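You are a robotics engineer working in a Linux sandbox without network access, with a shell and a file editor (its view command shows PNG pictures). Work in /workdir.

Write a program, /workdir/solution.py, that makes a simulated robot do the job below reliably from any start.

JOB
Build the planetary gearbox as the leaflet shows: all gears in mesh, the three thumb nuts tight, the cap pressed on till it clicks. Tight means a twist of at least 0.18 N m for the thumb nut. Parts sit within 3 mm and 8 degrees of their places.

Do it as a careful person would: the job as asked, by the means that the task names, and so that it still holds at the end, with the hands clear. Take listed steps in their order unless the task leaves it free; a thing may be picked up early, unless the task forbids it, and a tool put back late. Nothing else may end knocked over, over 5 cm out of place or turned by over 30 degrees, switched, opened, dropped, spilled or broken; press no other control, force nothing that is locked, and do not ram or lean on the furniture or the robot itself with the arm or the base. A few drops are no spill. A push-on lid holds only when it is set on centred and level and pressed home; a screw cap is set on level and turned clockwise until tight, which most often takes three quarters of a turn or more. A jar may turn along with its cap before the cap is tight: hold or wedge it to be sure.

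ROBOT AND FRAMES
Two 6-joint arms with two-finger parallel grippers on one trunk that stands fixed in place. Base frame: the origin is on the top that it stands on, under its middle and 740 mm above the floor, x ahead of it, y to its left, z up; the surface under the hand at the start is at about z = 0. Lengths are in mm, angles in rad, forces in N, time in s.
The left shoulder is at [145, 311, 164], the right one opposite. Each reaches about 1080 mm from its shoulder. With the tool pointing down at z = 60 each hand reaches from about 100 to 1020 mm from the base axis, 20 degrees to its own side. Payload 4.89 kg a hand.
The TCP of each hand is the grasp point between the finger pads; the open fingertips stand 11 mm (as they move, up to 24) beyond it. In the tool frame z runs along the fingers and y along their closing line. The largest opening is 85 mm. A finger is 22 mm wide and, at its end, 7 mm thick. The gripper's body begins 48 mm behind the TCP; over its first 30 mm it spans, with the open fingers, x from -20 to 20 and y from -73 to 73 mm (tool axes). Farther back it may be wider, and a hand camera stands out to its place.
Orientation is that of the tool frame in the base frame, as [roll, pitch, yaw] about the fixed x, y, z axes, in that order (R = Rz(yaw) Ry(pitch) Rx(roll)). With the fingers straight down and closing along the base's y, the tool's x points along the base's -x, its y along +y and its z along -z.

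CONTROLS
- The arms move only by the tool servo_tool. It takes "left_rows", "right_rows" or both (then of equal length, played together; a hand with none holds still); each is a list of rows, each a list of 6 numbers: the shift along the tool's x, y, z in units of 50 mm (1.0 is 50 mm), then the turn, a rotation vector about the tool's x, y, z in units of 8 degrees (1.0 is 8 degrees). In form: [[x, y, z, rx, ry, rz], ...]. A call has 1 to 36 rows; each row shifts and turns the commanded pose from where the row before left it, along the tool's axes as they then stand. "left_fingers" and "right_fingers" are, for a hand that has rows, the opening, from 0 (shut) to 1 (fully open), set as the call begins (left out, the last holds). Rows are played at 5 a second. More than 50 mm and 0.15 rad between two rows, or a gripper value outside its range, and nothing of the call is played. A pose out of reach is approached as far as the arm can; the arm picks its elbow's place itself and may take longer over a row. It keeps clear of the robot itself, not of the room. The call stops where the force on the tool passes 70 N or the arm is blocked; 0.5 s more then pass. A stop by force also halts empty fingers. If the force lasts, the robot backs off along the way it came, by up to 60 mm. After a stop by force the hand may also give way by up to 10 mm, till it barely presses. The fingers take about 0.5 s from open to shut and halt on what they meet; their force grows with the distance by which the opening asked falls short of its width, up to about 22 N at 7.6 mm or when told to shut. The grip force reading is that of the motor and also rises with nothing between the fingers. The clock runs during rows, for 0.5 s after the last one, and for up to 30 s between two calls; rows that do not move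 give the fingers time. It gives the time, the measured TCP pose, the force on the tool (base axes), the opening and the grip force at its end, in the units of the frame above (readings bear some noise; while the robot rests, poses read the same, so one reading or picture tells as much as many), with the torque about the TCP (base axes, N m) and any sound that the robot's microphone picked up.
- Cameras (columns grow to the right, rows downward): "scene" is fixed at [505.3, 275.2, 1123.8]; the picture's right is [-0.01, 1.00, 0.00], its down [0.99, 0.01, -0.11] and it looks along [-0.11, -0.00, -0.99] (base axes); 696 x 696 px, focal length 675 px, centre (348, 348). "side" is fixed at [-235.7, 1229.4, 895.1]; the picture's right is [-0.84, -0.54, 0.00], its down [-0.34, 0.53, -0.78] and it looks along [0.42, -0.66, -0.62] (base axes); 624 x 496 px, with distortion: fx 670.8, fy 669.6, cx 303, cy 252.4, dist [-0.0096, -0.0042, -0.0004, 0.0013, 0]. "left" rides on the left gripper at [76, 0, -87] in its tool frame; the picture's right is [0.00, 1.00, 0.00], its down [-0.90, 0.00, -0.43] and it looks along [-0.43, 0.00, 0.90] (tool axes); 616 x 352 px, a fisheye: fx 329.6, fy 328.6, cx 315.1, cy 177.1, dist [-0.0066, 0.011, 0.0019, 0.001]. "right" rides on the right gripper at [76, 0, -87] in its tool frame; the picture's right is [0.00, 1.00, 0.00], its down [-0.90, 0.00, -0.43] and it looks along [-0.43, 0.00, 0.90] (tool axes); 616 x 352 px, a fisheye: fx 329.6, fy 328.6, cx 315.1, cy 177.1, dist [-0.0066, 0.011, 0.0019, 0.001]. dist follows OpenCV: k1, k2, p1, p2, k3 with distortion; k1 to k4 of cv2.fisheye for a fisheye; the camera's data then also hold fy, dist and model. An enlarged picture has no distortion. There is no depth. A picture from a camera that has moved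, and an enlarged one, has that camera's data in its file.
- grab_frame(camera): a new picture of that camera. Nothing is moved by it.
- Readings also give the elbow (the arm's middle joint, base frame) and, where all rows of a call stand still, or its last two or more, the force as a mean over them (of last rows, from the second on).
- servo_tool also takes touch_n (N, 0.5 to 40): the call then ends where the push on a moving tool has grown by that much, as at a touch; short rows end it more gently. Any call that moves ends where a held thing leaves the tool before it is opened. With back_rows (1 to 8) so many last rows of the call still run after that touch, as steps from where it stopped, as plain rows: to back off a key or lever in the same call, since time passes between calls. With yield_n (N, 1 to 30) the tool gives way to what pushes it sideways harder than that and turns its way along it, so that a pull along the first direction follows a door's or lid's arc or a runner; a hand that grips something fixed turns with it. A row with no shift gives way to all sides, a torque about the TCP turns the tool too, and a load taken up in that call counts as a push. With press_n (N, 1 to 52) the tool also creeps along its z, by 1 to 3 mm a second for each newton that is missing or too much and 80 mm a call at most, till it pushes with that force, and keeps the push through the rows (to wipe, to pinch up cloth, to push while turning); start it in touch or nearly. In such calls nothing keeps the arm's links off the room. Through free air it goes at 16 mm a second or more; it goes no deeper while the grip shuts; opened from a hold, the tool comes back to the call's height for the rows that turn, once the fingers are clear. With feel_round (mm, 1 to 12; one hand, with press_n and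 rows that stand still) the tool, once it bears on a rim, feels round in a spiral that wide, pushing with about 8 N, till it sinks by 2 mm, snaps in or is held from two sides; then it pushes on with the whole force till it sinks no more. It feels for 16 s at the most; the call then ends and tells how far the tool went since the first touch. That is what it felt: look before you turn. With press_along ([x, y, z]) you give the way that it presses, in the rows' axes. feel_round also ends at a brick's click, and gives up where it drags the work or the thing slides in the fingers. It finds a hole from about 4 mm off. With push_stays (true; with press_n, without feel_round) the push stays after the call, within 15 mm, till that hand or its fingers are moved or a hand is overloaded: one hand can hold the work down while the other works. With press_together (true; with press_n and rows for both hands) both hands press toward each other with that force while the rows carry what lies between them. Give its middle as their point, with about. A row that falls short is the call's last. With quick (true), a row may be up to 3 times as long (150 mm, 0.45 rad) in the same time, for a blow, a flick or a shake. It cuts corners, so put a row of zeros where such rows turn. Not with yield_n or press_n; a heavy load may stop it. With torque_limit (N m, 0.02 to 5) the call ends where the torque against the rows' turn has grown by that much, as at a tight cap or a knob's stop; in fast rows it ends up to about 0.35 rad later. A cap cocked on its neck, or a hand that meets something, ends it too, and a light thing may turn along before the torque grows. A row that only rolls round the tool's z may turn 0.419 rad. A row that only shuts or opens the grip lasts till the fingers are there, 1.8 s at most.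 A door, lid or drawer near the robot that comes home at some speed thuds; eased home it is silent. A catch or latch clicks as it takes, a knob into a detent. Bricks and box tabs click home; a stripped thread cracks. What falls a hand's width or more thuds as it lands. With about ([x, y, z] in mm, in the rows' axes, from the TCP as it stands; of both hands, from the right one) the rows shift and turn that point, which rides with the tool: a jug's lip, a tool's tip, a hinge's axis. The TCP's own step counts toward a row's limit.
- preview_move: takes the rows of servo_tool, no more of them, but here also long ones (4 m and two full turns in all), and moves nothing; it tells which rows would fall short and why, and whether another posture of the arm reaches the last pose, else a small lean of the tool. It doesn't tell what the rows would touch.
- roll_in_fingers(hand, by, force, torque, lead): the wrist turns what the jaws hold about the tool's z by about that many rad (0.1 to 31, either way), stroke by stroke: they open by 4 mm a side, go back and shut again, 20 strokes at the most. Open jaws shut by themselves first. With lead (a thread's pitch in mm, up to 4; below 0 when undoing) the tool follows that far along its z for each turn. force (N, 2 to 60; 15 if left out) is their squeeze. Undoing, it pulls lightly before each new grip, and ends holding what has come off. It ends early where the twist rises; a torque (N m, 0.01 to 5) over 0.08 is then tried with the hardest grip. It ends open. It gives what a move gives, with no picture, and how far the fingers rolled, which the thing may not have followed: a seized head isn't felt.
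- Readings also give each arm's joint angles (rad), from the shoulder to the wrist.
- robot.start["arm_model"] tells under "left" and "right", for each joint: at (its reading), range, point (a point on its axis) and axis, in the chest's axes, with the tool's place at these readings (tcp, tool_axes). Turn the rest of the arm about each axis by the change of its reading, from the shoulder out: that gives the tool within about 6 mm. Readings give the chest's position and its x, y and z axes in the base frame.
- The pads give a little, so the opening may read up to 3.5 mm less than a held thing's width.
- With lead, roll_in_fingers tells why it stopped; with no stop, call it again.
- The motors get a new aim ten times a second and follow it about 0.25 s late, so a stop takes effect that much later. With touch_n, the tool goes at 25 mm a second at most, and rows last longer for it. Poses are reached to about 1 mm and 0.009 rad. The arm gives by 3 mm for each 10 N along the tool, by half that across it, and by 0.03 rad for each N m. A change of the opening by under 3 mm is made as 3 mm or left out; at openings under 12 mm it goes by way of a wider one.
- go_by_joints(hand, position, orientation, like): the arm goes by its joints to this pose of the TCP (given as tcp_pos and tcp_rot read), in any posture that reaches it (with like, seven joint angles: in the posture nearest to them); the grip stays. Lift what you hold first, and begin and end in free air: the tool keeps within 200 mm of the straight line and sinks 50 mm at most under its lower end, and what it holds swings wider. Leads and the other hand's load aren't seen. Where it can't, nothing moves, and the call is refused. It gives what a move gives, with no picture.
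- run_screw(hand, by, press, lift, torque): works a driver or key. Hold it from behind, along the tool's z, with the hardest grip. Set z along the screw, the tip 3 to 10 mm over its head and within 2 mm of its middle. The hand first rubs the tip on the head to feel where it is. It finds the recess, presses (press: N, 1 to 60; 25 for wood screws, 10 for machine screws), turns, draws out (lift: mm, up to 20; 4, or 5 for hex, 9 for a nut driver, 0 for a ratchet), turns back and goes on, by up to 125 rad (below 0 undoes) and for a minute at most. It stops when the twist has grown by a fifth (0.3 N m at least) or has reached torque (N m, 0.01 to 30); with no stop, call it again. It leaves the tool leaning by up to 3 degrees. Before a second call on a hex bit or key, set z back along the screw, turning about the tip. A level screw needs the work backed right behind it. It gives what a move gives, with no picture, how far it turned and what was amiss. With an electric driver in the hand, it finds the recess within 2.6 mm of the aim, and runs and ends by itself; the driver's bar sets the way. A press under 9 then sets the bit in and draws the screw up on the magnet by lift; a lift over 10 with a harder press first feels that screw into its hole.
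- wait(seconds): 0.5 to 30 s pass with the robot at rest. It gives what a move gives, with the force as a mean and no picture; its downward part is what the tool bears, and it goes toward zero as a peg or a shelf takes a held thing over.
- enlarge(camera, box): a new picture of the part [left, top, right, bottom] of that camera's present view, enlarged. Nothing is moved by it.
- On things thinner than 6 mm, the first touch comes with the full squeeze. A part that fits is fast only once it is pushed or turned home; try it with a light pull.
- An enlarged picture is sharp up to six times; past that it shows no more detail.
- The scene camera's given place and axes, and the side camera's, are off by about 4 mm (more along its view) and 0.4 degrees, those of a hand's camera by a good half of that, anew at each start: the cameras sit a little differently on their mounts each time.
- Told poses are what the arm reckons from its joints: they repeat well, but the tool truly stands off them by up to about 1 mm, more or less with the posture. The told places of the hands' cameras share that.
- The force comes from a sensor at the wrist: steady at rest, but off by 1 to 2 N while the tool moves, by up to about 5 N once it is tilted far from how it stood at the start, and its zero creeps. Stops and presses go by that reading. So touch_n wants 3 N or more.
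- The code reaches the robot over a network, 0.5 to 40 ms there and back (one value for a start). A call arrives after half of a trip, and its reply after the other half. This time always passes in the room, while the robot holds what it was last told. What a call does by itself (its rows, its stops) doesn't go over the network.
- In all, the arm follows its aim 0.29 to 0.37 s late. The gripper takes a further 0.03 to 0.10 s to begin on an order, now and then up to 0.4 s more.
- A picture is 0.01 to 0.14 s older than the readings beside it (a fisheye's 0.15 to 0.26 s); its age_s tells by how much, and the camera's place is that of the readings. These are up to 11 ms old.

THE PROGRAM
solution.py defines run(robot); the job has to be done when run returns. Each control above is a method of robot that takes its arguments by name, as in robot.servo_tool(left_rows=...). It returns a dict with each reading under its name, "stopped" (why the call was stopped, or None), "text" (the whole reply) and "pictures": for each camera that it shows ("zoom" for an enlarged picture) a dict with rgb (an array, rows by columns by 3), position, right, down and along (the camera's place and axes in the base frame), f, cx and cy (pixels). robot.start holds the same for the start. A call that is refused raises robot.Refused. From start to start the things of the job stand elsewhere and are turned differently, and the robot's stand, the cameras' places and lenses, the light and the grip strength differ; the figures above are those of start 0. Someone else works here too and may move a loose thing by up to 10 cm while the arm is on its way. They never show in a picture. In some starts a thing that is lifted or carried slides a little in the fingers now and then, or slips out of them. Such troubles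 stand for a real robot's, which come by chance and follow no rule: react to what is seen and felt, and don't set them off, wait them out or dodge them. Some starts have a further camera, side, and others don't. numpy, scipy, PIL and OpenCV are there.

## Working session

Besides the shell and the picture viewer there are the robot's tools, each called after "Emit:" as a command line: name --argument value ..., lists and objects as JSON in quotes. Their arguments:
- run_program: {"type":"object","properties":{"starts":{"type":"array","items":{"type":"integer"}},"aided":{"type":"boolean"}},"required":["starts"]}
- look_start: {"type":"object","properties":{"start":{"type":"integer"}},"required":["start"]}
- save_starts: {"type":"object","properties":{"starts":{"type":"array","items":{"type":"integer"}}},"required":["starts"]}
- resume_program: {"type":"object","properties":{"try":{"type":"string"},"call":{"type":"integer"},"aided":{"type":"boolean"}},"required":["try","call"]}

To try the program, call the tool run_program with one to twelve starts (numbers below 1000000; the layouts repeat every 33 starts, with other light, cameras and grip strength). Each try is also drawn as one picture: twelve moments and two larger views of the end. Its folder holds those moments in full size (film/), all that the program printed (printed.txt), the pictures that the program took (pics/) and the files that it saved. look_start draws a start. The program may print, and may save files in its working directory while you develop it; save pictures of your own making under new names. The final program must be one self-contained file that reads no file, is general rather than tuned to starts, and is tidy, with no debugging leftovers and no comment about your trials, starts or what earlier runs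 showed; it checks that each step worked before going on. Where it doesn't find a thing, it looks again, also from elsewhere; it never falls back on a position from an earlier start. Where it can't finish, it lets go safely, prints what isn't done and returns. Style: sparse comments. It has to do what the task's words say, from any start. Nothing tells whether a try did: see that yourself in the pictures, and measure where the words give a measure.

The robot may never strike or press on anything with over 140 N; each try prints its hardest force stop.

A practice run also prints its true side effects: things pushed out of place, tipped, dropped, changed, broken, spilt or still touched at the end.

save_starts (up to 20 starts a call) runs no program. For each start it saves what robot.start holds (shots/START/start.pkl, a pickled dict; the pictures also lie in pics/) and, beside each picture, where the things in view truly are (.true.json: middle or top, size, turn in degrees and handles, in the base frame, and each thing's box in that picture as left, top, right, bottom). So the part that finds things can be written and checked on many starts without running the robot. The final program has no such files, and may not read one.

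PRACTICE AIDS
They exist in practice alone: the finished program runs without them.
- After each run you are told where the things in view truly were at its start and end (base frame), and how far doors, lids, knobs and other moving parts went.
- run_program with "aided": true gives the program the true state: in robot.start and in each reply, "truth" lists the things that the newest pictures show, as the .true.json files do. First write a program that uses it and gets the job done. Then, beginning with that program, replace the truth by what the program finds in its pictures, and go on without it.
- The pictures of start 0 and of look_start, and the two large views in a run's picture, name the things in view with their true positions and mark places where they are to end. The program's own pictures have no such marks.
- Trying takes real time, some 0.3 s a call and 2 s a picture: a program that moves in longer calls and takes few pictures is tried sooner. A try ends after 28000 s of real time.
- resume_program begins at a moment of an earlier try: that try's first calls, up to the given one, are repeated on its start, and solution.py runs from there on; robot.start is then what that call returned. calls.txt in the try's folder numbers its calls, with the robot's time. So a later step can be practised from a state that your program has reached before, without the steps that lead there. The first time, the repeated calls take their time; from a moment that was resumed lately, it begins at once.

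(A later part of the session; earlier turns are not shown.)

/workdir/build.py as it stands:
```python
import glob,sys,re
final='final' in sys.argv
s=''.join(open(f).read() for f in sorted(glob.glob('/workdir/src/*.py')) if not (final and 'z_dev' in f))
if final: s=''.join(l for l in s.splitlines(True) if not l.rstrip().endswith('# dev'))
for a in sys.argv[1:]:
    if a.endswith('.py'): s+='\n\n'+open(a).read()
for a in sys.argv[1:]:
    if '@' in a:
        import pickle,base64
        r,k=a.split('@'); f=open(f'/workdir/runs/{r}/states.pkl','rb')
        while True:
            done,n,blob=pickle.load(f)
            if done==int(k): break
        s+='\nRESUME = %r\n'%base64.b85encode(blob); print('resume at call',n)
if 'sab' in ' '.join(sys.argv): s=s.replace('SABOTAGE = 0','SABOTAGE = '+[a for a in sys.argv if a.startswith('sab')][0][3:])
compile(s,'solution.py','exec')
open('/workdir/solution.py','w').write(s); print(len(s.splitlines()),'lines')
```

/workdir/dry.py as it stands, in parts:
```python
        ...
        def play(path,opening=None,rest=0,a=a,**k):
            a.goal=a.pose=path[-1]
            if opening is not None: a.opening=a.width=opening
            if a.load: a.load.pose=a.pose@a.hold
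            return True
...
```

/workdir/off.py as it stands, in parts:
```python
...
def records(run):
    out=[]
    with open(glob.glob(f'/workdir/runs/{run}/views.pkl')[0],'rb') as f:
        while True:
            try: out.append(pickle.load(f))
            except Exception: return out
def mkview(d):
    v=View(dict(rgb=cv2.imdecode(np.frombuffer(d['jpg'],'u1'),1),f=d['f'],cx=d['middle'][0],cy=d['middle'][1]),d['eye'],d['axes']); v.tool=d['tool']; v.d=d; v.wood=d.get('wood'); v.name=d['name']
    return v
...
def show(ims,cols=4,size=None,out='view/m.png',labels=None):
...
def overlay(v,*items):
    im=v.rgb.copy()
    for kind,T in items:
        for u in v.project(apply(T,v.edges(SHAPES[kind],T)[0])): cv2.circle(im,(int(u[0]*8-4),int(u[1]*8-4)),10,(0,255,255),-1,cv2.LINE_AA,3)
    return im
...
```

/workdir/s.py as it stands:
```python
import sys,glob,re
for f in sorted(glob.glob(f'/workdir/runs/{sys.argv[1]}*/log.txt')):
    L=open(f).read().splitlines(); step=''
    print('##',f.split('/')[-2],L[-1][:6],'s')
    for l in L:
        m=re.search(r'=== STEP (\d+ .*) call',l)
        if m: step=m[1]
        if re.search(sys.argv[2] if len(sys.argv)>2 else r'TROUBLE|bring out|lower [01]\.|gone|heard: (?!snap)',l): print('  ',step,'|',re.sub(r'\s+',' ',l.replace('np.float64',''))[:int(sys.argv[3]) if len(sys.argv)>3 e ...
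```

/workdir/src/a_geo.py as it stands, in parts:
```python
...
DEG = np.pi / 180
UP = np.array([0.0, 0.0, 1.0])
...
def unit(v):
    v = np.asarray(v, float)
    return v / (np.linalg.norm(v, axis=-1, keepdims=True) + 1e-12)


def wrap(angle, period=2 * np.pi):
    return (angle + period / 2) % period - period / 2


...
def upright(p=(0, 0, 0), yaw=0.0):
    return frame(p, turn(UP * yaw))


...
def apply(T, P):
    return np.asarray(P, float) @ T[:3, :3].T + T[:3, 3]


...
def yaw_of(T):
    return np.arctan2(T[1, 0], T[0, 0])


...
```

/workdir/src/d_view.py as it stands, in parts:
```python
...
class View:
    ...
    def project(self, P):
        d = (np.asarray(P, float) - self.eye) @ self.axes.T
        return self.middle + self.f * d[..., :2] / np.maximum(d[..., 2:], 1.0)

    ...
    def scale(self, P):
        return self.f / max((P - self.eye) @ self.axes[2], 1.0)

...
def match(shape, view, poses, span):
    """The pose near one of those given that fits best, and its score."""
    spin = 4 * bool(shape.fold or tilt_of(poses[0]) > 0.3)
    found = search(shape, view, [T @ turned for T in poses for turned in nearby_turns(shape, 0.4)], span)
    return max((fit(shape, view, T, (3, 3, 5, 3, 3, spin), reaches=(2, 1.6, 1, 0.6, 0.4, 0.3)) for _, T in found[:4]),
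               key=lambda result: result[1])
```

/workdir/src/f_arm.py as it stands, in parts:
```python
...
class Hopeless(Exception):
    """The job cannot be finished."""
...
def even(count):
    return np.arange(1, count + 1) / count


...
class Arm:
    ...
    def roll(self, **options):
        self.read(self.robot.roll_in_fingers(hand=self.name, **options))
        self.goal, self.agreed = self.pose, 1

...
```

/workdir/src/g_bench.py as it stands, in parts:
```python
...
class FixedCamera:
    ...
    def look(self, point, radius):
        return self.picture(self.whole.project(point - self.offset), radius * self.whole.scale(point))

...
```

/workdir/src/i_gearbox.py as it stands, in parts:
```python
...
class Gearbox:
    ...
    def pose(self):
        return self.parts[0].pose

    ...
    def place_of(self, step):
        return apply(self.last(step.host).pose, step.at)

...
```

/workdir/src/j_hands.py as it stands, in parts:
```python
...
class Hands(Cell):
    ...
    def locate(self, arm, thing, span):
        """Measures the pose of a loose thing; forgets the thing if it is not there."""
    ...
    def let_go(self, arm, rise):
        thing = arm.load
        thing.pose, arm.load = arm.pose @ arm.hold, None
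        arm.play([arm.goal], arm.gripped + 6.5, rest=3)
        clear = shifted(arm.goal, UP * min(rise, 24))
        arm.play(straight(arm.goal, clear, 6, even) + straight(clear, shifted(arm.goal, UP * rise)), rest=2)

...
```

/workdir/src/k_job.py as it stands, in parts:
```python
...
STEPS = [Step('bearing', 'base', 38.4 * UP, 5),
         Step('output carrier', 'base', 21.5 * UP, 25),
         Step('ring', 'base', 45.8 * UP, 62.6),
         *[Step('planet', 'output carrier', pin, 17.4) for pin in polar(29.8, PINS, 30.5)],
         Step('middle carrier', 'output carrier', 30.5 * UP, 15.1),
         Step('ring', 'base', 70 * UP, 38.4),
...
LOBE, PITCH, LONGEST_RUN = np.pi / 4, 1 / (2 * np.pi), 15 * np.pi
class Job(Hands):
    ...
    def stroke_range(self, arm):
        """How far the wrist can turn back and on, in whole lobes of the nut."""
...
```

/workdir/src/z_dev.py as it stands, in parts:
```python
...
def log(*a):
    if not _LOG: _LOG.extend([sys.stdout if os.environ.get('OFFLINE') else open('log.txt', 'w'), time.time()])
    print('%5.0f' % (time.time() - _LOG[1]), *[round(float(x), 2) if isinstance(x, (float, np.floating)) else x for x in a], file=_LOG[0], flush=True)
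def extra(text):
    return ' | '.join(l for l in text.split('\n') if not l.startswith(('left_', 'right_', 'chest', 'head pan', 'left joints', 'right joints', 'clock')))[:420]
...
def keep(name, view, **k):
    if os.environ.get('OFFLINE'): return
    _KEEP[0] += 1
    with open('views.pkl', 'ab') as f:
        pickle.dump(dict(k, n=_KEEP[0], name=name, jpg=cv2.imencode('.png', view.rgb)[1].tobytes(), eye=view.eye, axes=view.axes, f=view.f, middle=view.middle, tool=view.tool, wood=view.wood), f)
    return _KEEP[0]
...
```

```bash
cd /workdir && cat > probe_t.py <<'E'
def nut_state(job, arm):
    thing = arm.load
    view = arm.look(thing.middle, 26)
    place = job.gearbox.place_of(STEPS[14])
    T, score = match(thing.shape, view, [upright((*arm.pose[:2, 3], z)) for z in (99, 102, 105)], 5)
    keep('nut', view, kind='nut', pose=T)
    return 'nut yaw', (-yaw_of(T) / DEG) % 45, 'z', T[2, 3], 'xy', T[:2, 3], 'score', score
def probe_tighten(job, arm):
    start, (back, on) = arm.goal, job.stroke_range(arm)
    S = dict(angle=0.0, turned=0.0)
    def turning(a, b, deeper=0.0):
        return [start @ upright(UP * (min(PITCH * S['turned'] + PITCH * t * max(b - a, 0), 6.2) + deeper), a + t * (b - a)) for t in np.r_[0, even(int(abs(b - a) / 0.4) + 1)]]
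    def stroke(by, opening, limit, look=True):
        if S['angle'] + by > on:
            arm.play(turning(S['angle'], back)); S['angle'] = back
        a = S['angle']; t0 = arm.torque[2]
        ok = arm.play([arm.goal] + turning(a, a + by, 0.6)[1:], opening, **({'torque_limit': limit} if limit else {}))
        got = wrap(yaw_of(start) - yaw_of(arm.pose) - a - 2.8) + 2.8
        info = ('STROKE', opening, limit, 'ok', ok, 'got', got, 'total', S['turned'] + got, 'tz', arm.torque[2] - t0, 'F', arm.force, 'w', arm.width, (arm.stopped or '')[:90])
        S['angle'] += got; S['turned'] += got
        arm.play([arm.goal], 33, rest=1)
        log(*info, *(nut_state(job, arm) if look else ()), 'hand', (S['turned'] / DEG) % 45)
        return ok
    stroke(1.2, 0, 0.1)
    k = 0
    while S['turned'] < 24:
        stroke(1.2, (0, 21.5, 23)[k % 3], 0.07); k += 1
    stops = 0
    while S['turned'] < 42 and stops < 3:
        stops += not stroke(3.0 if S['turned'] < 33 else 1.2, 22, 0.07)
    job.gearbox.locate(arm)
    for opening, limit in ((23, 0.07), (23, 0), (22, 0), (21, 0)):
        stroke(1.6, opening, limit)
        job.gearbox.locate(arm)
    for by, torque in ((0.7, 0.21), (0.25, 0.28), (0.3, 0.21)):
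        arm.roll(by=by, force=60, torque=torque)
        log('ROLL', by, torque, extra(arm.text), *nut_state(job, arm))
        job.gearbox.locate(arm)
    job.let_go(arm, 50)
    raise Hopeless('probe over')
Job.tighten = probe_tighten
E
python3 build.py probe_t.py 019_start41@14
```

```text
resume at call 434
1978 lines
```

Emit:
resume_program --try "019_start41" --call 434

```text
start 41: the program ran to its end; ended at 1394 s after 324 calls; force stops 0; side effects: none; picture: runs/020_start41/film.png
truly, at the start (base frame, mm): gearbox base middle [216.0, -38.0, 54.0], turned -85.0 degrees; ring gear middle [192.0, 135.0, 12.0], turned -90.0 degrees; ring gear middle [0.0, 228.0, 12.0], turned 173.0 degrees; output carrier middle [213.0, -333.0, 24.0], turned 94.0 degrees; middle carrier middle [332.0, -286.0, 20.0], turned -107.0 degrees; planet gear middle [186.0, -205.0, 9.0], turned -5.0 degrees; planet gear middle [287.0, -513.0, 9.0], turned -82.0 degrees; planet gear middle [218.0, -459.0, 9.0], turned -98.0 degrees; planet gear middle [64.0, 102.0, 9.0], turned 153.0 degrees; planet gear middle [251.0, -156.0, 9.0], turned -123.0 degrees; planet gear middle [55.0, -166.0, 9.0], turned 63.0 degrees; sun gear middle [408.0, -175.0, 28.0], turned -137.0 degrees; gearbox lid middle [366.0, 185.0, 8.0], turned -5.0 degrees; ball bearing middle [319.0, 366.0, 4.0], turned -120.0 degrees; ball bearing middle [435.0, 325.0, 4.0], turned 140.0 degrees; gearbox crank middle [99.0, -297.0, 16.0], turned -38.0 degrees
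truly, at the end (base frame, mm): gearbox base middle [217.0, -38.0, 54.0], turned -85.0 degrees; ring gear middle [209.0, -44.0, 59.0], turned 155.0 degrees; ring gear middle [208.0, -32.0, 83.0], turned 35.0 degrees; output carrier middle [215.0, -31.0, 45.0], turned 156.0 degrees; middle carrier middle [204.0, -38.0, 72.0], turned -82.0 degrees; planet gear middle [222.0, -10.0, 85.0], turned -166.0 degrees; planet gear middle [182.0, -42.0, 85.0], turned 42.0 degrees; planet gear middle [230.0, -61.0, 85.0], turned -47.0 degrees; planet gear middle [229.0, -62.0, 61.0], turned -101.0 degrees; planet gear middle [182.0, -41.0, 61.0], turned -11.0 degrees; planet gear middle [224.0, -10.0, 61.0], turned -71.0 degrees; sun gear middle [212.0, -37.0, 104.0], turned -10.0 degrees; gearbox lid middle [209.0, -44.0, 102.0], turned 155.0 degrees; ball bearing middle [212.0, -37.0, 109.0], turned 141.0 degrees; ball bearing middle [212.0, -38.0, 43.0], turned -127.0 degrees; gearbox crank middle [99.0, -297.0, 16.0], turned -38.0 degrees
Stopped because the nut did not go in. Not fitted: nut, nut, nut, crank, cap
```

```bash
cd /workdir; grep -v "^ *[0-9]*   play\|examine" runs/020_start41/log.txt | sed 's/np.float64//g; s/  */ /g' | cut -c1-200 | head -40; echo; grep -A32 "STEP 14" runs/019_start41/log.txt | sed 's/np.float64//g; s/  */ /g' | cut -c1-200; echo; sed -n 1,34p runs/020_start41/log.txt | grep play | sed 's/np.float64//g; s/  */ /g' | cut -c1-240
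```

```text
 0 === STEP 14 nut call 434
 0 fetch nut right [ 115.26 -152.91 -0.01] cost 0.05 unavoidable 0.1 [(0.23), (0.2), (0.42), (0.08), (0.05), (0.06)]
 0 travel right [ 115.26 -152.91 98.57] yaw 82.47 extra 0.0 22
 0 park left 0.01 [527.43 469.13 390. ]
 20 locate 4 nut 0.93 0.93 moved [ 0.22 -2.78 0.03] free z -0.03 tilt 0.2 [ 115.48 -155.69 0.02] 15.6
 25 locate 5 nut 0.89 0.89 moved [-0.22 0.03 -0.16] free z -0.19 tilt 0.12 [ 115.26 -155.66 -0.14] 15.6
 35 hold 6 nut 0.81 0.81 [-0.2 -0.08 -0.1 0.37 -0.05 -0.29] [-0.18 -0.11 -0.12 0.73 -0.04 -0.16]
 35 travel right [271.34 -32.56 179.75] yaw -152.88 extra 0.0 28
 47 hold 7 nut 0.8 0.8 [ 0.03 -0.02 -0.02 0.16 0.01 0.12] [ 0.04 -0.03 -0.03 0.32 0.01 0.18]
 49 gearbox 8 0.84 [211.43 -38.22 0.5 ] -84.49 moved [-0.31 -0.33 0.69]
 55 lower 0 left [-0.14 -0.49 -0.32]
 62 nut on [-0.14 -0.39 5.78]
 75 STROKE 0 0.1 ok True got 1.21 total 1.21 tz 0.04 F [-0.2 -0.9 2.9] w 25.6 nut yaw 18.53 z 105.26 xy [270.85 -32.86] score 0.94 hand 24.09
 90 STROKE 0 0.07 ok True got 1.2 total 2.41 tz 0.02 F [0.7 0. 0. ] w 25.6 nut yaw 42.56 z 104.69 xy [271.11 -32.65] score 0.89 hand 3.08
 101 STROKE 21.5 0.07 ok True got 1.2 total 3.61 tz 0.02 F [ 0.7 -0.1 0.2] w 25.6 nut yaw 21.22 z 104.53 xy [271.4 -32.73] score 0.89 hand 26.78
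 111 STROKE 23 0.07 ok True got 1.2 total 4.81 tz 0.02 F [ 3.5 -1.9 0.2] w 25.6 nut yaw 44.98 z 104.67 xy [271.27 -32.82] score 0.9 hand 5.65
 123 STROKE 0 0.07 ok True got 1.2 total 6.02 tz 0.02 F [1.6 3.5 2.2] w 25.6 nut yaw 23.82 z 104.45 xy [271.08 -32.86] score 0.92 hand 29.64
 135 STROKE 21.5 0.07 ok True got 1.2 total 7.21 tz 0.03 F [0.6 0.4 0. ] w 25.2 nut yaw 2.92 z 104.21 xy [271.23 -32.14] score 0.89 hand 8.3
 144 STROKE 23 0.07 ok True got 1.2 total 8.42 tz 0.01 F [1.4 0.1 0.1] w 25.2 nut yaw 26.83 z 103.79 xy [271.38 -32.95] score 0.87 hand 32.22
 154 STROKE 0 0.07 ok True got 1.2 total 9.62 tz 0.02 F [ 0.9 0.6 -0.2] w 25.2 nut yaw 6.13 z 103.61 xy [271.38 -33.1 ] score 0.89 hand 11.09
 163 STROKE 21.5 0.07 ok True got 1.2 total 10.82 tz 0.03 F [1.3 0.1 0. ] w 25.2 nut yaw 29.93 z 103.51 xy [271.18 -33.08] score 0.91 hand 34.69
 177 STROKE 23 0.07 ok True got 1.2 total 12.02 tz 0.02 F [ 0.6 0.1 -0.2] w 25.2 nut yaw 8.56 z 103.5 xy [271.39 -32.65] score 0.88 hand 13.57
 187 STROKE 0 0.07 ok True got 1.2 total 13.21 tz 0.02 F [ 3.4 -1.2 2. ] w 25.2 nut yaw 32.24 z 103.13 xy [271.44 -32.55] score 0.87 hand 37.04
 196 STROKE 21.5 0.07 ok True got 1.2 total 14.41 tz 0.02 F [ 3.9 -1. 0.3] w 25.2 nut yaw 10.85 z 103.09 xy [271.36 -32.77] score 0.89 hand 15.85
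 207 STROKE 23 0.07 ok True got 1.2 total 15.62 tz 0.02 F [ 2.8 2.5 -0.1] w 25.2 nut yaw 34.18 z 103.0 xy [271.57 -33.07] score 0.92 hand 39.73
 221 STROKE 0 0.07 ok True got 1.2 total 16.81 tz 0.02 F [ 1. -0.1 -0.1] w 25.6 nut yaw 12.6 z 102.61 xy [271.62 -32.85] score 0.89 hand 18.32
 230 STROKE 21.5 0.07 ok True got 1.2 total 18.01 tz 0.03 F [ 4.5 -1.7 1.7] w 25.2 nut yaw 35.37 z 102.46 xy [271.95 -33.02] score 0.88 hand 42.08
 239 STROKE 23 0.07 ok True got 1.2 total 19.22 tz 0.03 F [ 3.3 -1.2 1.6] w 25.2 nut yaw 10.69 z 102.15 xy [271.45 -32.94] score 0.89 hand 21.0
 251 STROKE 0 0.07 ok True got 1.2 total 20.42 tz 0.03 F [4.6 1.4 0. ] w 25.2 nut yaw 34.84 z 102.0 xy [271.09 -33.42] score 0.91 hand 44.88
 266 STROKE 21.5 0.07 ok True got 1.2 total 21.62 tz 0.04 F [1.6 3.1 1.9] w 25.6 nut yaw 13.67 z 101.82 xy [271.31 -32.29] score 0.87 hand 23.48
 278 STROKE 23 0.07 ok True got 1.2 total 22.82 tz 0.03 F [ 4.9 -0.8 -0.1] w 25.2 nut yaw 33.72 z 101.53 xy [271.59 -33.31] score 0.88 hand 2.46
 292 STROKE 0 0.07 ok True got 1.2 total 24.02 tz 0.03 F [4.6 0. 1.2] w 25.2 nut yaw 11.97 z 101.34 xy [270.87 -32.35] score 0.88 hand 25.99
 313 STROKE 22 0.07 ok True got 3.0 total 27.01 tz 0.02 F [0.8 0.3 0.3] w 25.2 nut yaw 0.96 z 100.71 xy [271.12 -32.51] score 0.89 hand 17.77
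 331 STROKE 22 0.07 ok True got 3.0 total 30.01 tz 0.02 F [-0.3 -0.1 2.1] w 25.2 nut yaw 38.14 z 100.37 xy [271.16 -32.62] score 0.91 hand 9.73
 352 STROKE 22 0.07 ok True got 3.0 total 33.02 tz 0.02 F [ 3.2 -1.6 2. ] w 25.6 nut yaw 29.28 z 100.24 xy [270.87 -32.5 ] score 0.91 hand 1.8
 364 STROKE 22 0.07 ok True got 1.2 total 34.22 tz 0.01 F [ 0.6 -0.4 0.5] w 25.6 nut yaw 7.61 z 100.02 xy [270.85 -32.62] score 0.91 hand 25.51
 376 STROKE 22 0.07 ok True got 1.2 total 35.42 tz 0.03 F [ 1. -0.1 0. ] w 25.6 nut yaw 31.16 z 99.82 xy [270.8 -32.42] score 0.9 hand 4.26
 392 STROKE 22 0.07 ok True got 1.2 total 36.62 tz 0.02 F [ 0.9 0.9 -0.1] w 25.2 nut yaw 9.56 z 99.48 xy [271.26 -32.14] score 0.87 hand 28.03
 404 STROKE 22 0.07 ok True got 1.2 total 37.82 tz 0.05 F [ 4.6 -0.6 0. ] w 25.2 nut yaw 32.89 z 99.12 xy [271.28 -32.93] score 0.87 hand 6.96
 415 STROKE 22 0.07 ok False got 0.25 total 38.07 tz 0.01 F [ 1.1 -1.2 0.6] w 25.2 stopped in row 4 (right hand): the torque grew by the amount asked; the commanded pose is nut yaw 43.24 z 99.07 xy [2

 1795 === STEP 14 nut call 434
 1795 fetch nut right [ 115.26 -152.91 -0.01] cost 0.05 unavoidable 0.1 [(0.23), (0.2), (0.42), (0.08), (0.05), (0.06)]
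 1795 travel right [ 115.26 -152.91 98.57] yaw 82.47 extra 0.0 22
 1796 park left 0.01 [527.43 469.13 390. ]
 1802 play left 22 {} [525. 469.5 389.5] err [-2.43 0.37 -0.5 ] F [ 0.4 -0.3 -0.2] w 15.5 
 1809 play right 24 {'right_fingers': 0.44} [ 116.3 -150.6 99.5] err [1.04 2.31 0.93] F [ 0.5 -0.8 0. ] w 37.2 
 1815 examine 181 right [ 100.35 -288.34 7.5 ] [('lid', 0.13), ('holder', 0.17)] [ 89.99 -261.97 -0.01] 0.0
 1818 examine 182 right [ 100.48 -287.16 8.5 ] [('nut', 0.31), ('bearing', 0.0)] [ 88.29 -281. -0.01] 41.2
 1821 locate 183 nut 0.93 0.93 moved [-0.07 -2.88 -0.2 ] free z -0.31 tilt 0.15 [ 115.19 -155.79 -0.21] 15.62
 1825 play right 15 {'touch_n': 6} [ 116.4 -153.7 51.1] err [1.21 2.09 0.74] F [ 0.2 -0.3 0.2] w 37.2 
 1828 locate 184 nut 0.89 0.89 moved [ 0.01 -0.12 0.3 ] free z 0.07 tilt 0.07 [ 115.2 -155.9 0.08] 15.58
 1831 play right 8 {'touch_n': 6} [ 116.6 -153.5 31.8] err [1.4 2.4 0.15] F [ 0.7 -0.1 0. ] w 37.2 
 1834 play right 4 {'right_fingers': 0.0} [ 116.6 -153.5 31.8] err [1.22 2.1 0.13] F [0.3 0. 0.2] w 25.6 
 1838 play right 9 {} [ 116.2 -153.9 107.2] err [0.67 1.44 0.51] F [ 0.5 -0.2 -0.6] w 25.6 
 1840 hold 185 nut 0.82 0.82 [ 0.43 -0.12 0.18 -0.15 0.08 0.06] [ 0.4 -0.11 0.23 -0.3 0.06 0. ]
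 1840 travel right [271.78 -34.56 180.31] yaw -77.22 extra 0.0 42
 1853 play right 36 {} [261. -43.1 180.9] err [0.98 0.53 0.59] F [ 0.4 0. -0.2] w 25.6 
 1858 play right 8 {} [272.3 -33.6 180.6] err [0.52 0.96 0.29] F [ 0.3 -0.3 0.2] w 25.6 
 1861 hold 186 nut 0.79 0.79 [-0.03 0.02 0.08 -0.04 -0.01 -0.02] [-0.05 0.02 0.1 -0.07 -0.04 -0.03]
 1865 gearbox 187 0.79 [211.24 -38.27 0.07] -84.6 moved [-0.5 -0.39 0.26]
 1868 play right 4 {} [272.5 -34. 146.5] err [1.22 0.78 0.85] F [ 0.7 -0.2 0.2] w 25.6 
 1873 play right 5 {'touch_n': 9} [272.3 -34. 139.3] err [1.02 0.78 1.55] F [-0.6 -1.2 2.8] w 25.6 
 1873 lower 0 left [1.02 0.78 0.75]
 1880 play right 7 {'touch_n': 4} [272.3 -34.2 137.4] err [1.02 0.58 6.35] F [ 2.3 0. -1.3] w 25.6 stopped in row 3 (right hand): the force on the tool changed by as much as was asked; the commanded p
 1880 nut on [1.02 0.58 6.35]
 1880 range -90.0 225.0
 1897 play right 11 {'torque_limit': 0.11} [274.2 -34. 137. ] err [2.69 0.63 1.18] F [5.6 0.5 0.8] w 25.6 
 1897 stroke 3.93 [-0.05 -0.13 0.07]
 1899 play right 3 {'right_fingers': 0.38705882352941173} [272.2 -33.4 136.8] err [ 0.69 1.23 -0.02] F [ 0.7 -0.4 -0.3] w 33.2 
 1903 play right 15 {} [272. -33.8 136.5] err [ 0.49 0.83 -0.32] F [ 0.7 -0.2 0.2] w 33.2 
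 1909 play right 2 {'right_fingers': 0.0} [272.5 -34.7 136.6] err [ 0.93 -0.17 -0.18] F [ 2.2 -2.3 0.6] w 25.6 
 1931 play right 15 {'torque_limit': 0.11} [272.1 -34. 135.6] err [0.58 0.63 0.66] F [ 0.3 -1.1 3.1] w 25.6 
 1931 stroke 9.42 [0.02 0.06 0.05]

 6 play left 22 {} [524.9 470.3 389.2] err [-2.53 1.17 -0.8 ] F [ 0.4 -0.1 0. ] w 15.5 
 12 play right 24 {'right_fingers': 0.44} [ 116.6 -150.6 99.8] err [1.34 2.31 1.23] F [ 0.9 -0.1 0.1] w 37.2 
 23 play right 15 {'touch_n': 6} [ 116.9 -153.4 52.1] err [1.42 2.29 1.51] F [ 0.6 -0.2 0.1] w 37.2 
 28 play right 8 {'touch_n': 6} [ 114.9 -155.6 31.3] err [-0.36 0.06 -0.13] F [ 0.5 -0.2 0.3] w 37.2 
 29 play right 4 {'right_fingers': 0.0} [ 114.9 -155.6 31.3] err [-0.18 0.03 -0.07] F [ 0.3 -0.1 0. ] w 25.6 
 33 play right 9 {} [ 114.8 -155.4 106.9] err [-0.22 0.22 0.56] F [ 0.5 -0.2 -0.7] w 25.6 
 44 play right 30 {} [271.3 -33.2 180.7] err [-0.04 -0.64 0.95] F [ 0.3 -0.5 -0.5] w 25.6 
 51 play right 4 {} [270.7 -32.9 146.2] err [-0.34 -0.29 0.78] F [0.6 0. 0. ] w 25.6 
 55 play right 5 {'touch_n': 9} [270.9 -33.1 138. ] err [-0.14 -0.49 0.48] F [0.5 0.2 0.6] w 25.6 
 62 play right 7 {'touch_n': 4} [270.9 -33. 136.6] err [-0.14 -0.39 5.78] F [0.6 0.1 1. ] w 25.6 stopped in row 5 (right hand): the force on the tool changed by as much as was asked; the commanded pose now lies on the row's line, as far alo
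 70 play right 4 {'torque_limit': 0.1, 'right_fingers': 0.0} [270.9 -32.9 136.4] err [-0.1 -0.19 0.57] F [-0.2 -0.9 2.9] w 25.6 
 73 play right 2 {'right_fingers': 0.38823529411764707} [270.9 -32.9 135.5] err [-0.09 -0.17 -0.4 ] F [0.4 0. 0.1] w 33.2 
 78 play right 12 {} [271. -33.1 135.9] err [-0. -0.39 -0.53] F [ 0.3 -0.1 0. ] w 33.2 
 86 play right 4 {'torque_limit': 0.07, 'right_fingers': 0.0} [271. -32.9 135.8] err [-0. -0.19 0.17] F [0.7 0. 0. ] w 25.6 
 88 play right 2 {'right_fingers': 0.38823529411764707} [271.1 -32.9 135.7] err [ 0.1 -0.17 0.04] F [ 0.2 -0.5 -0.1] w 32.3 
 97 play right 4 {'torque_limit': 0.07, 'right_fingers': 0.2529411764705882} [271.4 -32.7 135.5] err [0.4 0. 0.06] F [ 0.7 -0.1 0.2] w 25.6 
 99 play right 2 {'right_fingers': 0.38823529411764707} [271.4 -32.7 135.5] err [0.35 0. 0.05] F [ 0.4 0.1 -0.1] w 33.2 
```

```bash
cd /workdir && grep -v "^ *[0-9]*   play\|examine" runs/020_start41/log.txt | sed 's/np.float64//g; s/  */ /g; s/(right hand): the torque grew by the amount asked; the commanded pose is//' | cut -c1-230 | sed -n 40,75p; grep -A12 "total 37.82" runs/020_start41/log.txt | sed 's/np.float64//g; s/  */ /g' | cut -c1-420
```

```text
 415 STROKE 22 0.07 ok False got 0.25 total 38.07 tz 0.01 F [ 1.1 -1.2 0.6] w 25.2 stopped in row 4  nut yaw 43.24 z 99.07 xy [271.3 -32.79] score 0.86 hand 21.45
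 415 TROUBLE row 2 steps farther than a row can; nothing moved
 418 travel right [271.04 -32.61 180.42] yaw -152.47 extra 0.0 6
 423 hold 37 nut 0.08 0.19 [-0.39 -0.23 -0.13 0.03 -0.2 -0.02] [-1.39 -3.4 1.71 -1.4 11.83 0.91]
 423 TROUBLE the nut does not sit in the fingers as it did
 426 put down nut 0.41 [150.01 149.81 31.32]
 426 travel right [150.01 149.81 106.32] yaw -112.98 extra 0.0 8
 426 park left 0.04 [467.03 185. 390. ]
 447 fetch nut right [ 408.63 -381.71 0.01] cost 0.06 unavoidable 0.1 [(0.23), (0.07), (0.42), (0.08), (0.17), (0.06)]
 447 travel right [ 408.63 -381.71 98.57] yaw 54.81 extra 0.0 41
 464 locate 39 nut 0.95 0.95 moved [-7.58 -1.66 -0.09] free z -0.13 tilt 0.12 [ 401.05 -383.37 -0.07] 32.18
 471 locate 40 nut 0.92 0.93 moved [ 0.06 -0.05 0.19] free z 0.12 tilt 0.1 [ 401.11 -383.43 0.11] 32.17
 482 hold 41 nut 0.81 0.81 [-0.06 -0.05 0.22 0.27 0.02 0.11] [-0.12 -0.06 0.3 0.54 -0.05 0.21]
 482 travel right [271.2 -32.98 180.41] yaw -77.12 extra 0.0 47
 501 hold 42 nut 0.83 0.84 [-0.02 -0.01 0.03 0.13 0.01 0.01] [-0.03 -0.02 0.04 0.27 -0.01 0.06]
 503 gearbox 43 0.73 [211.81 -37.94 0.3 ] -84.58 moved [ 0.39 0.27 -0.2 ]
 511 lower 0 left [0.36 0.02 9.27]
 530 lower 0.8 left [ 0.56 -0.38 9.27]
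 550 lower 1.2 left [ 0.06 -0.18 9.27]
 569 lower 1.8 left [0.26 0.12 9.27]
 569 TROUBLE the nut did not go in
 573 travel right [271.05 -32.51 180.23] yaw -152.21 extra 0.0 15
 579 hold 44 nut 0.82 0.82 [-0.06 -0.02 -0.16 -0.15 -0.01 0.21] [-0.01 -0.01 -0.22 -0.33 0.07 0.13]
 582 gearbox 45 0.74 [211.97 -38.02 0.67] -84.39 moved [ 0.15 -0.08 0.38]
 589 lower 0 left [0.1 0.15 9.05]
 614 lower 0.8 left [ 0.5 -0.05 8.95]
 637 lower 1.2 left [ 0.4 -0.15 8.95]
 658 lower 1.8 left [ 0. -0.15 9.05]
 658 TROUBLE the nut did not go in
 661 travel right [271.71 -32.77 180.45] yaw -76.81 extra 0.0 15
 667 hold 46 nut 0.83 0.83 [ 0.07 0.04 -0.21 -0.09 0.1 -0.05] [ 0.12 0.04 -0.29 -0.17 0.16 -0.07]
 672 gearbox 47 0.74 [211.78 -37.79 0.3 ] -84.58 moved [-0.19 0.23 -0.37]
 680 lower 0 left [-0.24 0.6 9.33]
 704 lower 0.8 left [ 0.66 -0.1 9.53]
 726 lower 1.2 left [0.16 0.1 9.53]
 753 lower 1.8 left [-0.74 0.3 9.53]
 404 STROKE 22 0.07 ok True got 1.2 total 37.82 tz 0.05 F [ 4.6 -0.6 0. ] w 25.2 nut yaw 32.89 z 99.12 xy [271.28 -32.93] score 0.87 hand 6.96
 410 play right 4 {'torque_limit': 0.07, 'right_fingers': 0.25882352941176473} [271. -33.2 129.5] err [ 0.03 -0.54 -0.32] F [ 1.1 -1.2 0.6] w 25.2 stopped in row 4 (right hand): the torque grew by the amount asked; the commanded pose is now the measured one stopped in row 4 (right hand): the torque grew by the amount asked; the commanded pose is now the measured one
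 413 play right 2 {'right_fingers': 0.38823529411764707} [271.1 -33.2 129.5] err [0.1 0. 0. ] F [ 0.7 -0.1 0.2] w 32.8 
 415 STROKE 22 0.07 ok False got 0.25 total 38.07 tz 0.01 F [ 1.1 -1.2 0.6] w 25.2 stopped in row 4 (right hand): the torque grew by the amount asked; the commanded pose is nut yaw 43.24 z 99.07 xy [271.3 -32.79] score 0.86 hand 21.45
 415 TROUBLE row 2 steps farther than a row can; nothing moved
 418 play right 10 {} [270.5 -33.5 200.3] err [-0.6 -0.3 0.3] F [ 0.3 0.4 -0.5] w 32.8 
 418 travel right [271.04 -32.61 180.42] yaw -152.47 extra 0.0 6
 421 play right 8 {} [271.3 -32.8 180.1] err [ 0.26 -0.19 -0.32] F [0.5 0.4 0.2] w 32.8 
 423 hold 37 nut 0.08 0.19 [-0.39 -0.23 -0.13 0.03 -0.2 -0.02] [-1.39 -3.4 1.71 -1.4 11.83 0.91]
 423 TROUBLE the nut does not sit in the fingers as it did
 425 play right 5 {} [271.5 -32.7 199.8] err [ 0.38 -0.02 -0.2 ] F [ 0.7 0. -0.4] w 32.8 
 426 put down nut 0.41 [150.01 149.81 31.32]
 426 travel right [150.01 149.81 106.32] yaw -112.98 extra 0.0 8
```

View /workdir/runs/019_start19/film.png

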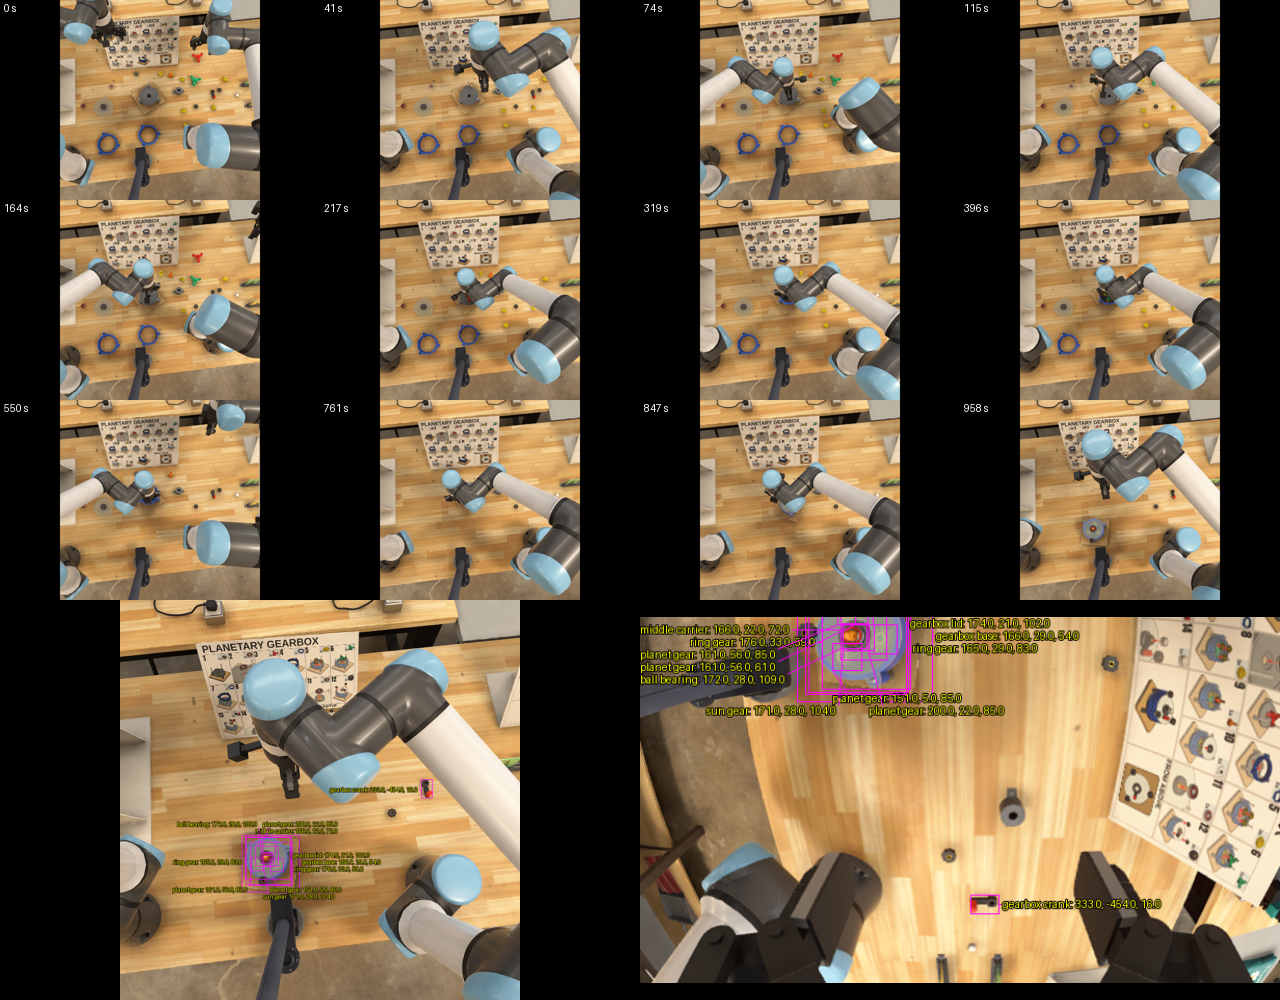

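```bash
cd /workdir && awk '$1>=2335 && $1<=2760' runs/019_start19/log.txt | sed 's/np.float64//g; s/  */ /g' | cut -c1-220
```

```text
 2335 play right 4 {'right_fingers': 0.3635294117647059} [333.1 -20.6 129.1] err [0. 0. 0.] F [ 0.3 -0.1 -0.5] w 31.2 
 2338 play right 8 {} [333. -20.8 179.2] err [-0.1 -0.2 0.1] F [ 0.2 -0.1 -0.5] w 31.2 
 2341 gearbox 179 0.1 [360.24 -70.14 0.22] 32.77 moved [ 1.64 1.41 -0.25]
 2346 gearbox 180 0.68 [301.76 -72.48 -0.23] 90.42 moved [-56.85 -0.93 -0.7 ]
 2351 gearbox 181 0.79 [301.91 -72.51 -0.18] 90.4 moved [ 0.15 -0.02 0.05]
 2354 inspect 182 nut 0.88 [89.2 53.35 0.16] 0.23 level 0.0 [0. 0. 0.]
 2354 TROUBLE the nut is not seated
 2356 play right 5 {} [333. -20.8 200.2] err [-0.07 -0.13 0.2 ] F [ 0.5 -0.4 -1.2] w 31.2 
 2356 fetch nut right [331.11 -19.57 98.98] cost 0.12 unavoidable 0.08 [(0.2), (0.12)]
 2356 travel right [331.23 -19.53 169.6 ] yaw 2.23 extra 0.0 5
 2359 play right 7 {'right_fingers': 0.44} [330.9 -19.6 169.9] err [-0.33 -0.07 0.3 ] F [-0.2 -0.5 -0.5] w 37.2 
 2364 locate 184 nut 0.88 0.01 moved [-51.34 -1.71 -98.98] free z 99.1 tilt 0.22 [279.78 -21.28 0. ] -65.43
 2366 play right 8 {'touch_n': 6} [330.4 -19.4 149.9] err [-0.48 0.32 0.19] F [ 0.7 -0.7 0. ] w 37.2 
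 2369 locate 185 nut 0.9 0.1 moved [-56.87 -2.27 -99.17] free z 99.27 tilt 0.16 [273.89 -22.01 -0.08] -67.92
 2372 play right 8 {'touch_n': 6} [330.5 -19.6 130.8] err [-0.39 0.11 -0.04] F [ 0.6 -0.3 -1.4] w 37.2 
 2383 play right 4 {'right_fingers': 0.0} [330.6 -19.7 131.1] err [-0.23 -0. 0.27] F [ 1.6 -0.4 -0.9] w 25.5 
 2416 play right 9 {} [331.4 -19.5 205.8] err [ 0.6 0.2 -0.07] F [ 0.2 0.2 -8.2] w 26.0 
 2419 hold 186 nut 0.32 0.79 [ 0.06 0.02 0.11 0.06 1.39 -2.34] [ 0.14 -0.11 0.76 3.29 18.79 -2.09]
 2419 travel right [239.02 -78.61 179.94] yaw -129.62 extra 0.0 27
 2497 play right 29 {} [239.8 -78.9 180. ] err [ 0.78 -0.29 0.06] F [ 0.3 0.1 -8.3] w 26.0 
 2500 hold 187 nut 0.38 0.82 [ 0.23 -0.03 0.09 0.01 4.21 0.26] [-0.03 -0. 0.47 0.5 13.12 -2.42]
 2503 gearbox 188 0.04 [308.49 -65.06 -0. ] 96.81 moved [6.58 7.45 0.18]
 2514 gearbox 189 0.24 [226.92 -27.79 -0.12] 69.59 moved [-74.99 44.72 0.06]
 2549 gearbox 190 0.04 [309.4 -65.82 0.19] 96.31 moved [7.49 6.68 0.37]
 2549 TROUBLE the gearbox is not where it was
 2578 play right 5 {} [239.5 -78.9 199.6] err [ 0.48 -0.29 -0.4 ] F [ 0.6 0.3 -8.7] w 26.0 
 2579 put down nut 0.42 [146.82 39.75 29.96]
 2579 travel right [146.82 39.75 104.96] yaw -118.97 extra 0.0 6
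 2624 play right 8 {} [152.5 35.4 123.6] err [ 5.68 -4.35 18.64] F [ 16.7 -19.4 40.2] w 26.0 
 2624 TROUBLE the right arm did not get there: None
 2674 play right 12 {} [147.5 38.8 194.6] err [ 0.68 -0.95 -0.36] F [-0.2 -0.7 -8.3] w 26.5 
 2675 put down nut 0.41 [160.47 52.37 29.96]
 2675 travel right [160.47 52.37 104.96] yaw 1.03 extra 0.0 25
 2749 play right 27 {} [175.8 58.3 131.8] err [15.33 5.93 26.84] F [24.9 -0.4 62.4] w 25.5 
 2749 TROUBLE the right arm did not get there: None
```

```bash
cd /workdir && for s in 15 18 29; do echo == $s; awk '/STEP 17/,/STEP 18/' runs/019_start$s/log.txt | grep -v "examine\|travel\|park" | grep -v "play [a-z]* [0-9]* {}" | grep -v fingers | sed 's/np.float64//g; s/  */ /g; s/(.* hand): the force.*//' | cut -c1-170 | sed -n '6,27p'; done; python3 s.py 019 'lower' 70 | grep "crank\|##" | tr '\n' ' ' | sed 's/##/\n/g; s/17 crank | *[0-9]*//g' | cut -c1-330
```

```text
== 15
 3368 play left 13 {'touch_n': 6} [248. -9.6 26.8] err [-0.19 -0.14 0.12] F [-0.4 -0.1 0.5] w 35.3 
 3376 hold 221 crank 0.81 0.81 [ 0.12 0.07 0.08 0.02 -0.62 0.2 ] [ 0.05 0.07 0.18 0.03 -0.78 0.2 ]
 3392 hold 222 crank 0.81 0.81 [-0.09 -0.01 0.14 -0.06 0.19 -0.01] [-0.12 -0.01 0.19 -0.07 0.15 -0.01]
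 3395 gearbox 223 0.85 [269.5 145.56 -0.13] -87.04 moved [-1.54 -0.11 0.01]
 3395 turn sun 8.63 0.62 80
 3395 turn sun -0.06 0.62 80
 3395 host sun 0.64 [0.18 0.03 0.01] 0.04 c 122.88
 3405 play left 13 {'touch_n': 9} [270.3 145.7 149.8] err [ 0.64 0.17 11.53] F [-0.6 -0.7 1.6] w 22.0 stopped in row 11 
 3405 lower 0 left [ 0.64 0.17 10.73]
 3424 play left 17 {'press_n': 4} [270.2 145.2 149.8] err [ 0.54 -0.33 0.09] F [0. 0.2 3. ] w 22.0 
 3430 play left 6 {'touch_n': 9} [269.7 145.3 149.1] err [ 0.04 -0.23 10.83] F [-0.3 -0.3 -0.1] w 22.0 stopped in row 4 
 3430 lower 0.8 left [ 0.04 -0.23 10.03]
 3450 play left 17 {'press_n': 4} [269.9 145.7 148.6] err [ 0.24 0.17 -0.13] F [ 0.1 -0.6 2.9] w 22.0 
 3455 play left 5 {'touch_n': 9} [269.5 145.5 147.8] err [-0.16 -0.03 9.53] F [-0.1 -0.6 0.2] w 22.0 stopped in row 4 
 3455 lower 1.2 left [-0.16 -0.03 8.73]
 3478 play left 17 {'press_n': 4} [269.9 145.7 147.5] err [0.24 0.17 0.01] F [ 0.1 -0.6 3.4] w 22.0 
 3484 play left 5 {'touch_n': 9} [270. 145.4 147.7] err [ 0.34 -0.13 9.43] F [-0.4 -0.1 1.4] w 22.0 stopped in row 4 
 3484 lower 1.8 left [ 0.34 -0.13 8.63]
 3484 TROUBLE the crank did not go in
 3493 hold 224 crank 0.8 0.8 [-0.43 0.01 -1.23 0.25 -0.03 -0.04] [ 0.07 0. -1.9 0.27 0.77 -0.04]
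 3496 gearbox 225 0.84 [269.74 145.6 -0.33] -87.06 moved [ 0.24 0.04 -0.2 ]
 3496 turn sun -14.12 0.67 80
== 18
 3600 play left 13 {'touch_n': 6} [ 285.9 -172.8 26.5] err [ 0.07 0.42 -0.39] F [-0.4 -0.5 0.3] w 35.4 
 3606 hold 233 crank 0.8 0.81 [ 0.12 -0.12 0.03 -0.29 0.07 -0.66] [ 0.07 -0.13 0.09 -0.27 0.04 -0.67]
 3613 hold 234 crank 0.79 0.79 [ 0.08 0.01 -0.08 0.05 0.01 -0.06] [ 0.09 0.01 -0.09 0.05 0.02 -0.06]
 3616 gearbox 235 0.81 [333.38 190.05 0.06] -67.73 moved [ 0.62 0.02 -0.41]
 3616 turn sun -10.88 0.58 80
 3616 turn sun -1.32 0.59 82
 3616 host sun 0.63 [ 0.22 -0.1 -0. ] -0.02 c -141.63
 3625 play left 13 {'touch_n': 9} [333.4 190. 149.6] err [-0.06 -0.35 11.94] F [-0.7 -0.1 1.3] w 22.1 stopped in row 11 
 3625 lower 0 left [-0.06 -0.35 11.14]
 3646 play left 17 {'press_n': 4} [333.6 190.1 149.5] err [ 0.14 -0.25 -0.12] F [-1.4 0.2 3.3] w 22.1 
 3653 play left 6 {'touch_n': 9} [333.6 190.1 149.5] err [ 0.14 -0.25 11.84] F [-0.8 0.5 1.1] w 22.1 stopped in row 4 
 3653 lower 0.8 left [ 0.14 -0.25 11.04]
 3674 play left 17 {'press_n': 4} [333.3 190.3 149.5] err [-0.16 -0.05 0.71] F [ 0.2 -0.1 2.3] w 22.1 
 3680 play left 6 {'touch_n': 9} [333.7 190.1 149.5] err [ 0.24 -0.25 11.84] F [-0.7 -0.4 0.9] w 22.1 stopped in row 4 
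 3680 lower 1.2 left [ 0.24 -0.25 11.04]
 3704 play left 17 {'press_n': 4} [333.4 190.4 149.4] err [-0.06 0.05 0.61] F [-0.1 -0.3 2.8] w 22.1 
 3711 play left 6 {'touch_n': 9} [333.8 190.2 149.5] err [ 0.34 -0.15 11.84] F [-0.5 0.3 1.6] w 22.1 stopped in row 4 
 3711 lower 1.8 left [ 0.34 -0.15 11.04]
 3711 TROUBLE the crank did not go in
 3721 hold 236 crank 0.78 0.78 [ 0.03 -0.01 -0.03 -0.01 -0.01 0.02] [ 0.03 -0.01 -0.03 -0.02 -0.02 0.02]
 3724 gearbox 237 0.79 [333.13 190.18 0.25] -70.31 moved [-0.26 0.13 0.19]
 3724 turn sun -6.25 0.52 82
== 29
 3470 play right 13 {'touch_n': 6} [ 322.5 -201.6 27.7] err [ 1.48 -0.09 0.39] F [-0.6 0.2 0.3] w 34.8 
 3475 hold 213 crank 0.74 0.74 [ 0.05 -0.41 -0.65 -0.26 0.24 -1.12] [ 0.21 -0.42 -0.87 -0.24 0.34 -1.14]
 3489 hold 214 crank 0.74 0.73 [ 0.22 -0.03 -0.29 0.01 0.12 -0.04] [ 0.26 -0.03 -0.36 0.01 0.14 -0.04]
 3491 gearbox 215 0.88 [278.71 13.47 1.34] -178.08 moved [ 0.5 -0.11 1.2 ]
 3492 turn sun -13.88 0.54 80
 3492 turn sun -0.95 0.55 82
 3492 host sun 0.6 [ 0.37 -0.26 0.02] 0.05 c 44.27
 3501 play right 13 {'touch_n': 9} [279.7 13.3 150.7] err [-0.08 -0.17 11.85] F [-1.2 -0.3 0.9] w 21.8 stopped in row 11 
 3501 lower 0 left [-0.08 -0.17 11.05]
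 3523 play right 17 {'press_n': 4} [280. 13.6 150.7] err [ 0.22 0.13 -0.06] F [-2.1 -1.2 3.6] w 21.8 
 3530 play right 6 {'touch_n': 9} [279.8 13.7 150.7] err [ 0.02 0.23 11.85] F [-1.5 -0.7 1.9] w 21.8 stopped in row 4 
 3530 lower 0.8 left [ 0.02 0.23 11.05]
 3551 play right 17 {'press_n': 4} [280. 13.4 150.6] err [ 0.22 -0.07 0.61] F [-1.3 -0.7 6.3] w 21.8 
 3559 play right 6 {'touch_n': 9} [279.8 13.7 150.7] err [ 0.02 0.23 11.85] F [-0.6 -0.5 1.7] w 21.8 stopped in row 4 
 3559 lower 1.2 left [ 0.02 0.23 11.05]
 3582 play right 17 {'press_n': 4} [280. 13. 150.5] err [ 0.22 -0.47 0.56] F [-0.8 0.2 5.8] w 21.8 
 3589 play right 6 {'touch_n': 9} [279.9 13.6 150.6] err [ 0.12 0.13 11.75] F [ 0.1 -0.5 2. ] w 21.8 stopped in row 5 
 3589 lower 1.8 left [ 0.12 0.13 10.95]
 3589 TROUBLE the crank did not go in
 3598 hold 216 crank 0.72 0.72 [ 0.05 -0.01 -0.05 0.06 0.07 0.01] [ 0.06 -0.01 -0.06 0.06 0.07 0.01]
 3600 gearbox 217 0.86 [278.58 13.28 1.74] -177.77 moved [-0.13 -0.19 0.4 ]
 3600 turn sun -2.24 0.52 81

 019_start14  3609  s     lower 0 left [ 0.21 0.23 -0.14] 
 019_start15  3791  s     lower 0 left [ 0.64 0.17 10.73]     lower 0.8 left [ 0.04 -0.23 10.03]     lower 1.2 left [-0.16 -0.03 8.73]     lower 1.8 left [ 0.34 -0.13 8.63]     lower 0 left [ 0.4 -0.31 10.17]     lower 0.8 left [ 0.5 -0.11 10.07]     lower 1.2 left [ 0.3 -0.11 9.77]     lower 1.8 left [ 0.2 -0.01 9.77]     lower
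 019_start17  3754  s     lower 0 left [ 0.16 -0.53 0.34] 
 019_start18  3830  s     lower 0 left [-0.06 -0.35 11.14]     lower 0.8 left [ 0.14 -0.25 11.04]     lower 1.2 left [ 0.24 -0.25 11.04]     lower 1.8 left [ 0.34 -0.15 11.04]     lower 0 left [-0.13 0.34 0.36] 
 019_start19  3209  s 
 019_start20  3422  s     lower 0 left [ 0.63 -0.37 0.42] 
 019_start21  3447  s     lower 0 left [0.64 0.08 0.11] 
 019_start23  3885  s     lower 0 left [-0.18 0.63 0.58] 
 019_start27  3929  s     lower 0 left [-0.07 -0.09 0.07] 
 019_start28  3584  s     lower 0 left [0.2 0.72 0.46] 
 019_start29  3719  s     lower 0 left [-0.08 -0.17 11.05]     lower 0.8 left [ 0.02 0.23 11.05]     lower 1.2 left [ 0.02 0.23 11.05]     lower 1.8 left [ 0.12 0.13 10.95]     lower 0 left [0.42 0.13 0.09] 
 019_start41  3777  s     lower 0 left [ 0.22 -0.29 10.36]     lower 0.8 left [-0.48 -0.19 9.96]     lower 1.2 left [-0.18 0.41 0.06]     lower 0 left [ 0.33 -0.51 10.57]     lower 0.8 left [ 0.03 -0.51 10.07]     lower 1.2 left [-0.27 0.09 0.27] 
```

```bash
cd /workdir && cat > t.py <<'E'
from off import *
ims=[];lab=[]
for run,ns in (('019_start15',(222,223,225,227)),('019_start18',(234,235,237)),('019_start29',(214,215,217))):
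    for d in records(run):
        if d['n'] in ns:
            v=mkview(d)
            if d['name']=='hold':
                ims.append(overlay(v,('crank',d['pose']))); lab.append(d['n']); continue
            T=[p for n,p in d['things'] if n=='sun'][0]
            u=v.project(apply(T,42*UP)).astype(int); print(v.scale(apply(T,42*UP)), unit(v.eye-apply(T,42*UP)))
            ims.append(v.rgb[max(u[1]-60,0):u[1]+60,u[0]-60:u[0]+60]); lab.append(d['n'])
            if d['n'] in (235,215): ims.append(v.rgb); lab.append('')
show(ims,4,size=400,labels=lab)
E
python3 t.py
```

```text
4.321335088919017 [0.16 0.38 0.91]
4.323710365027281 [0.1  0.4  0.91]Traceback (most recent call last):
  File "/workdir/t.py", line 9, in <module>
    T=[p for n,p in d['things'] if n=='sun'][0]
                    ~^^^^^^^^^^
KeyError: 'things'
```

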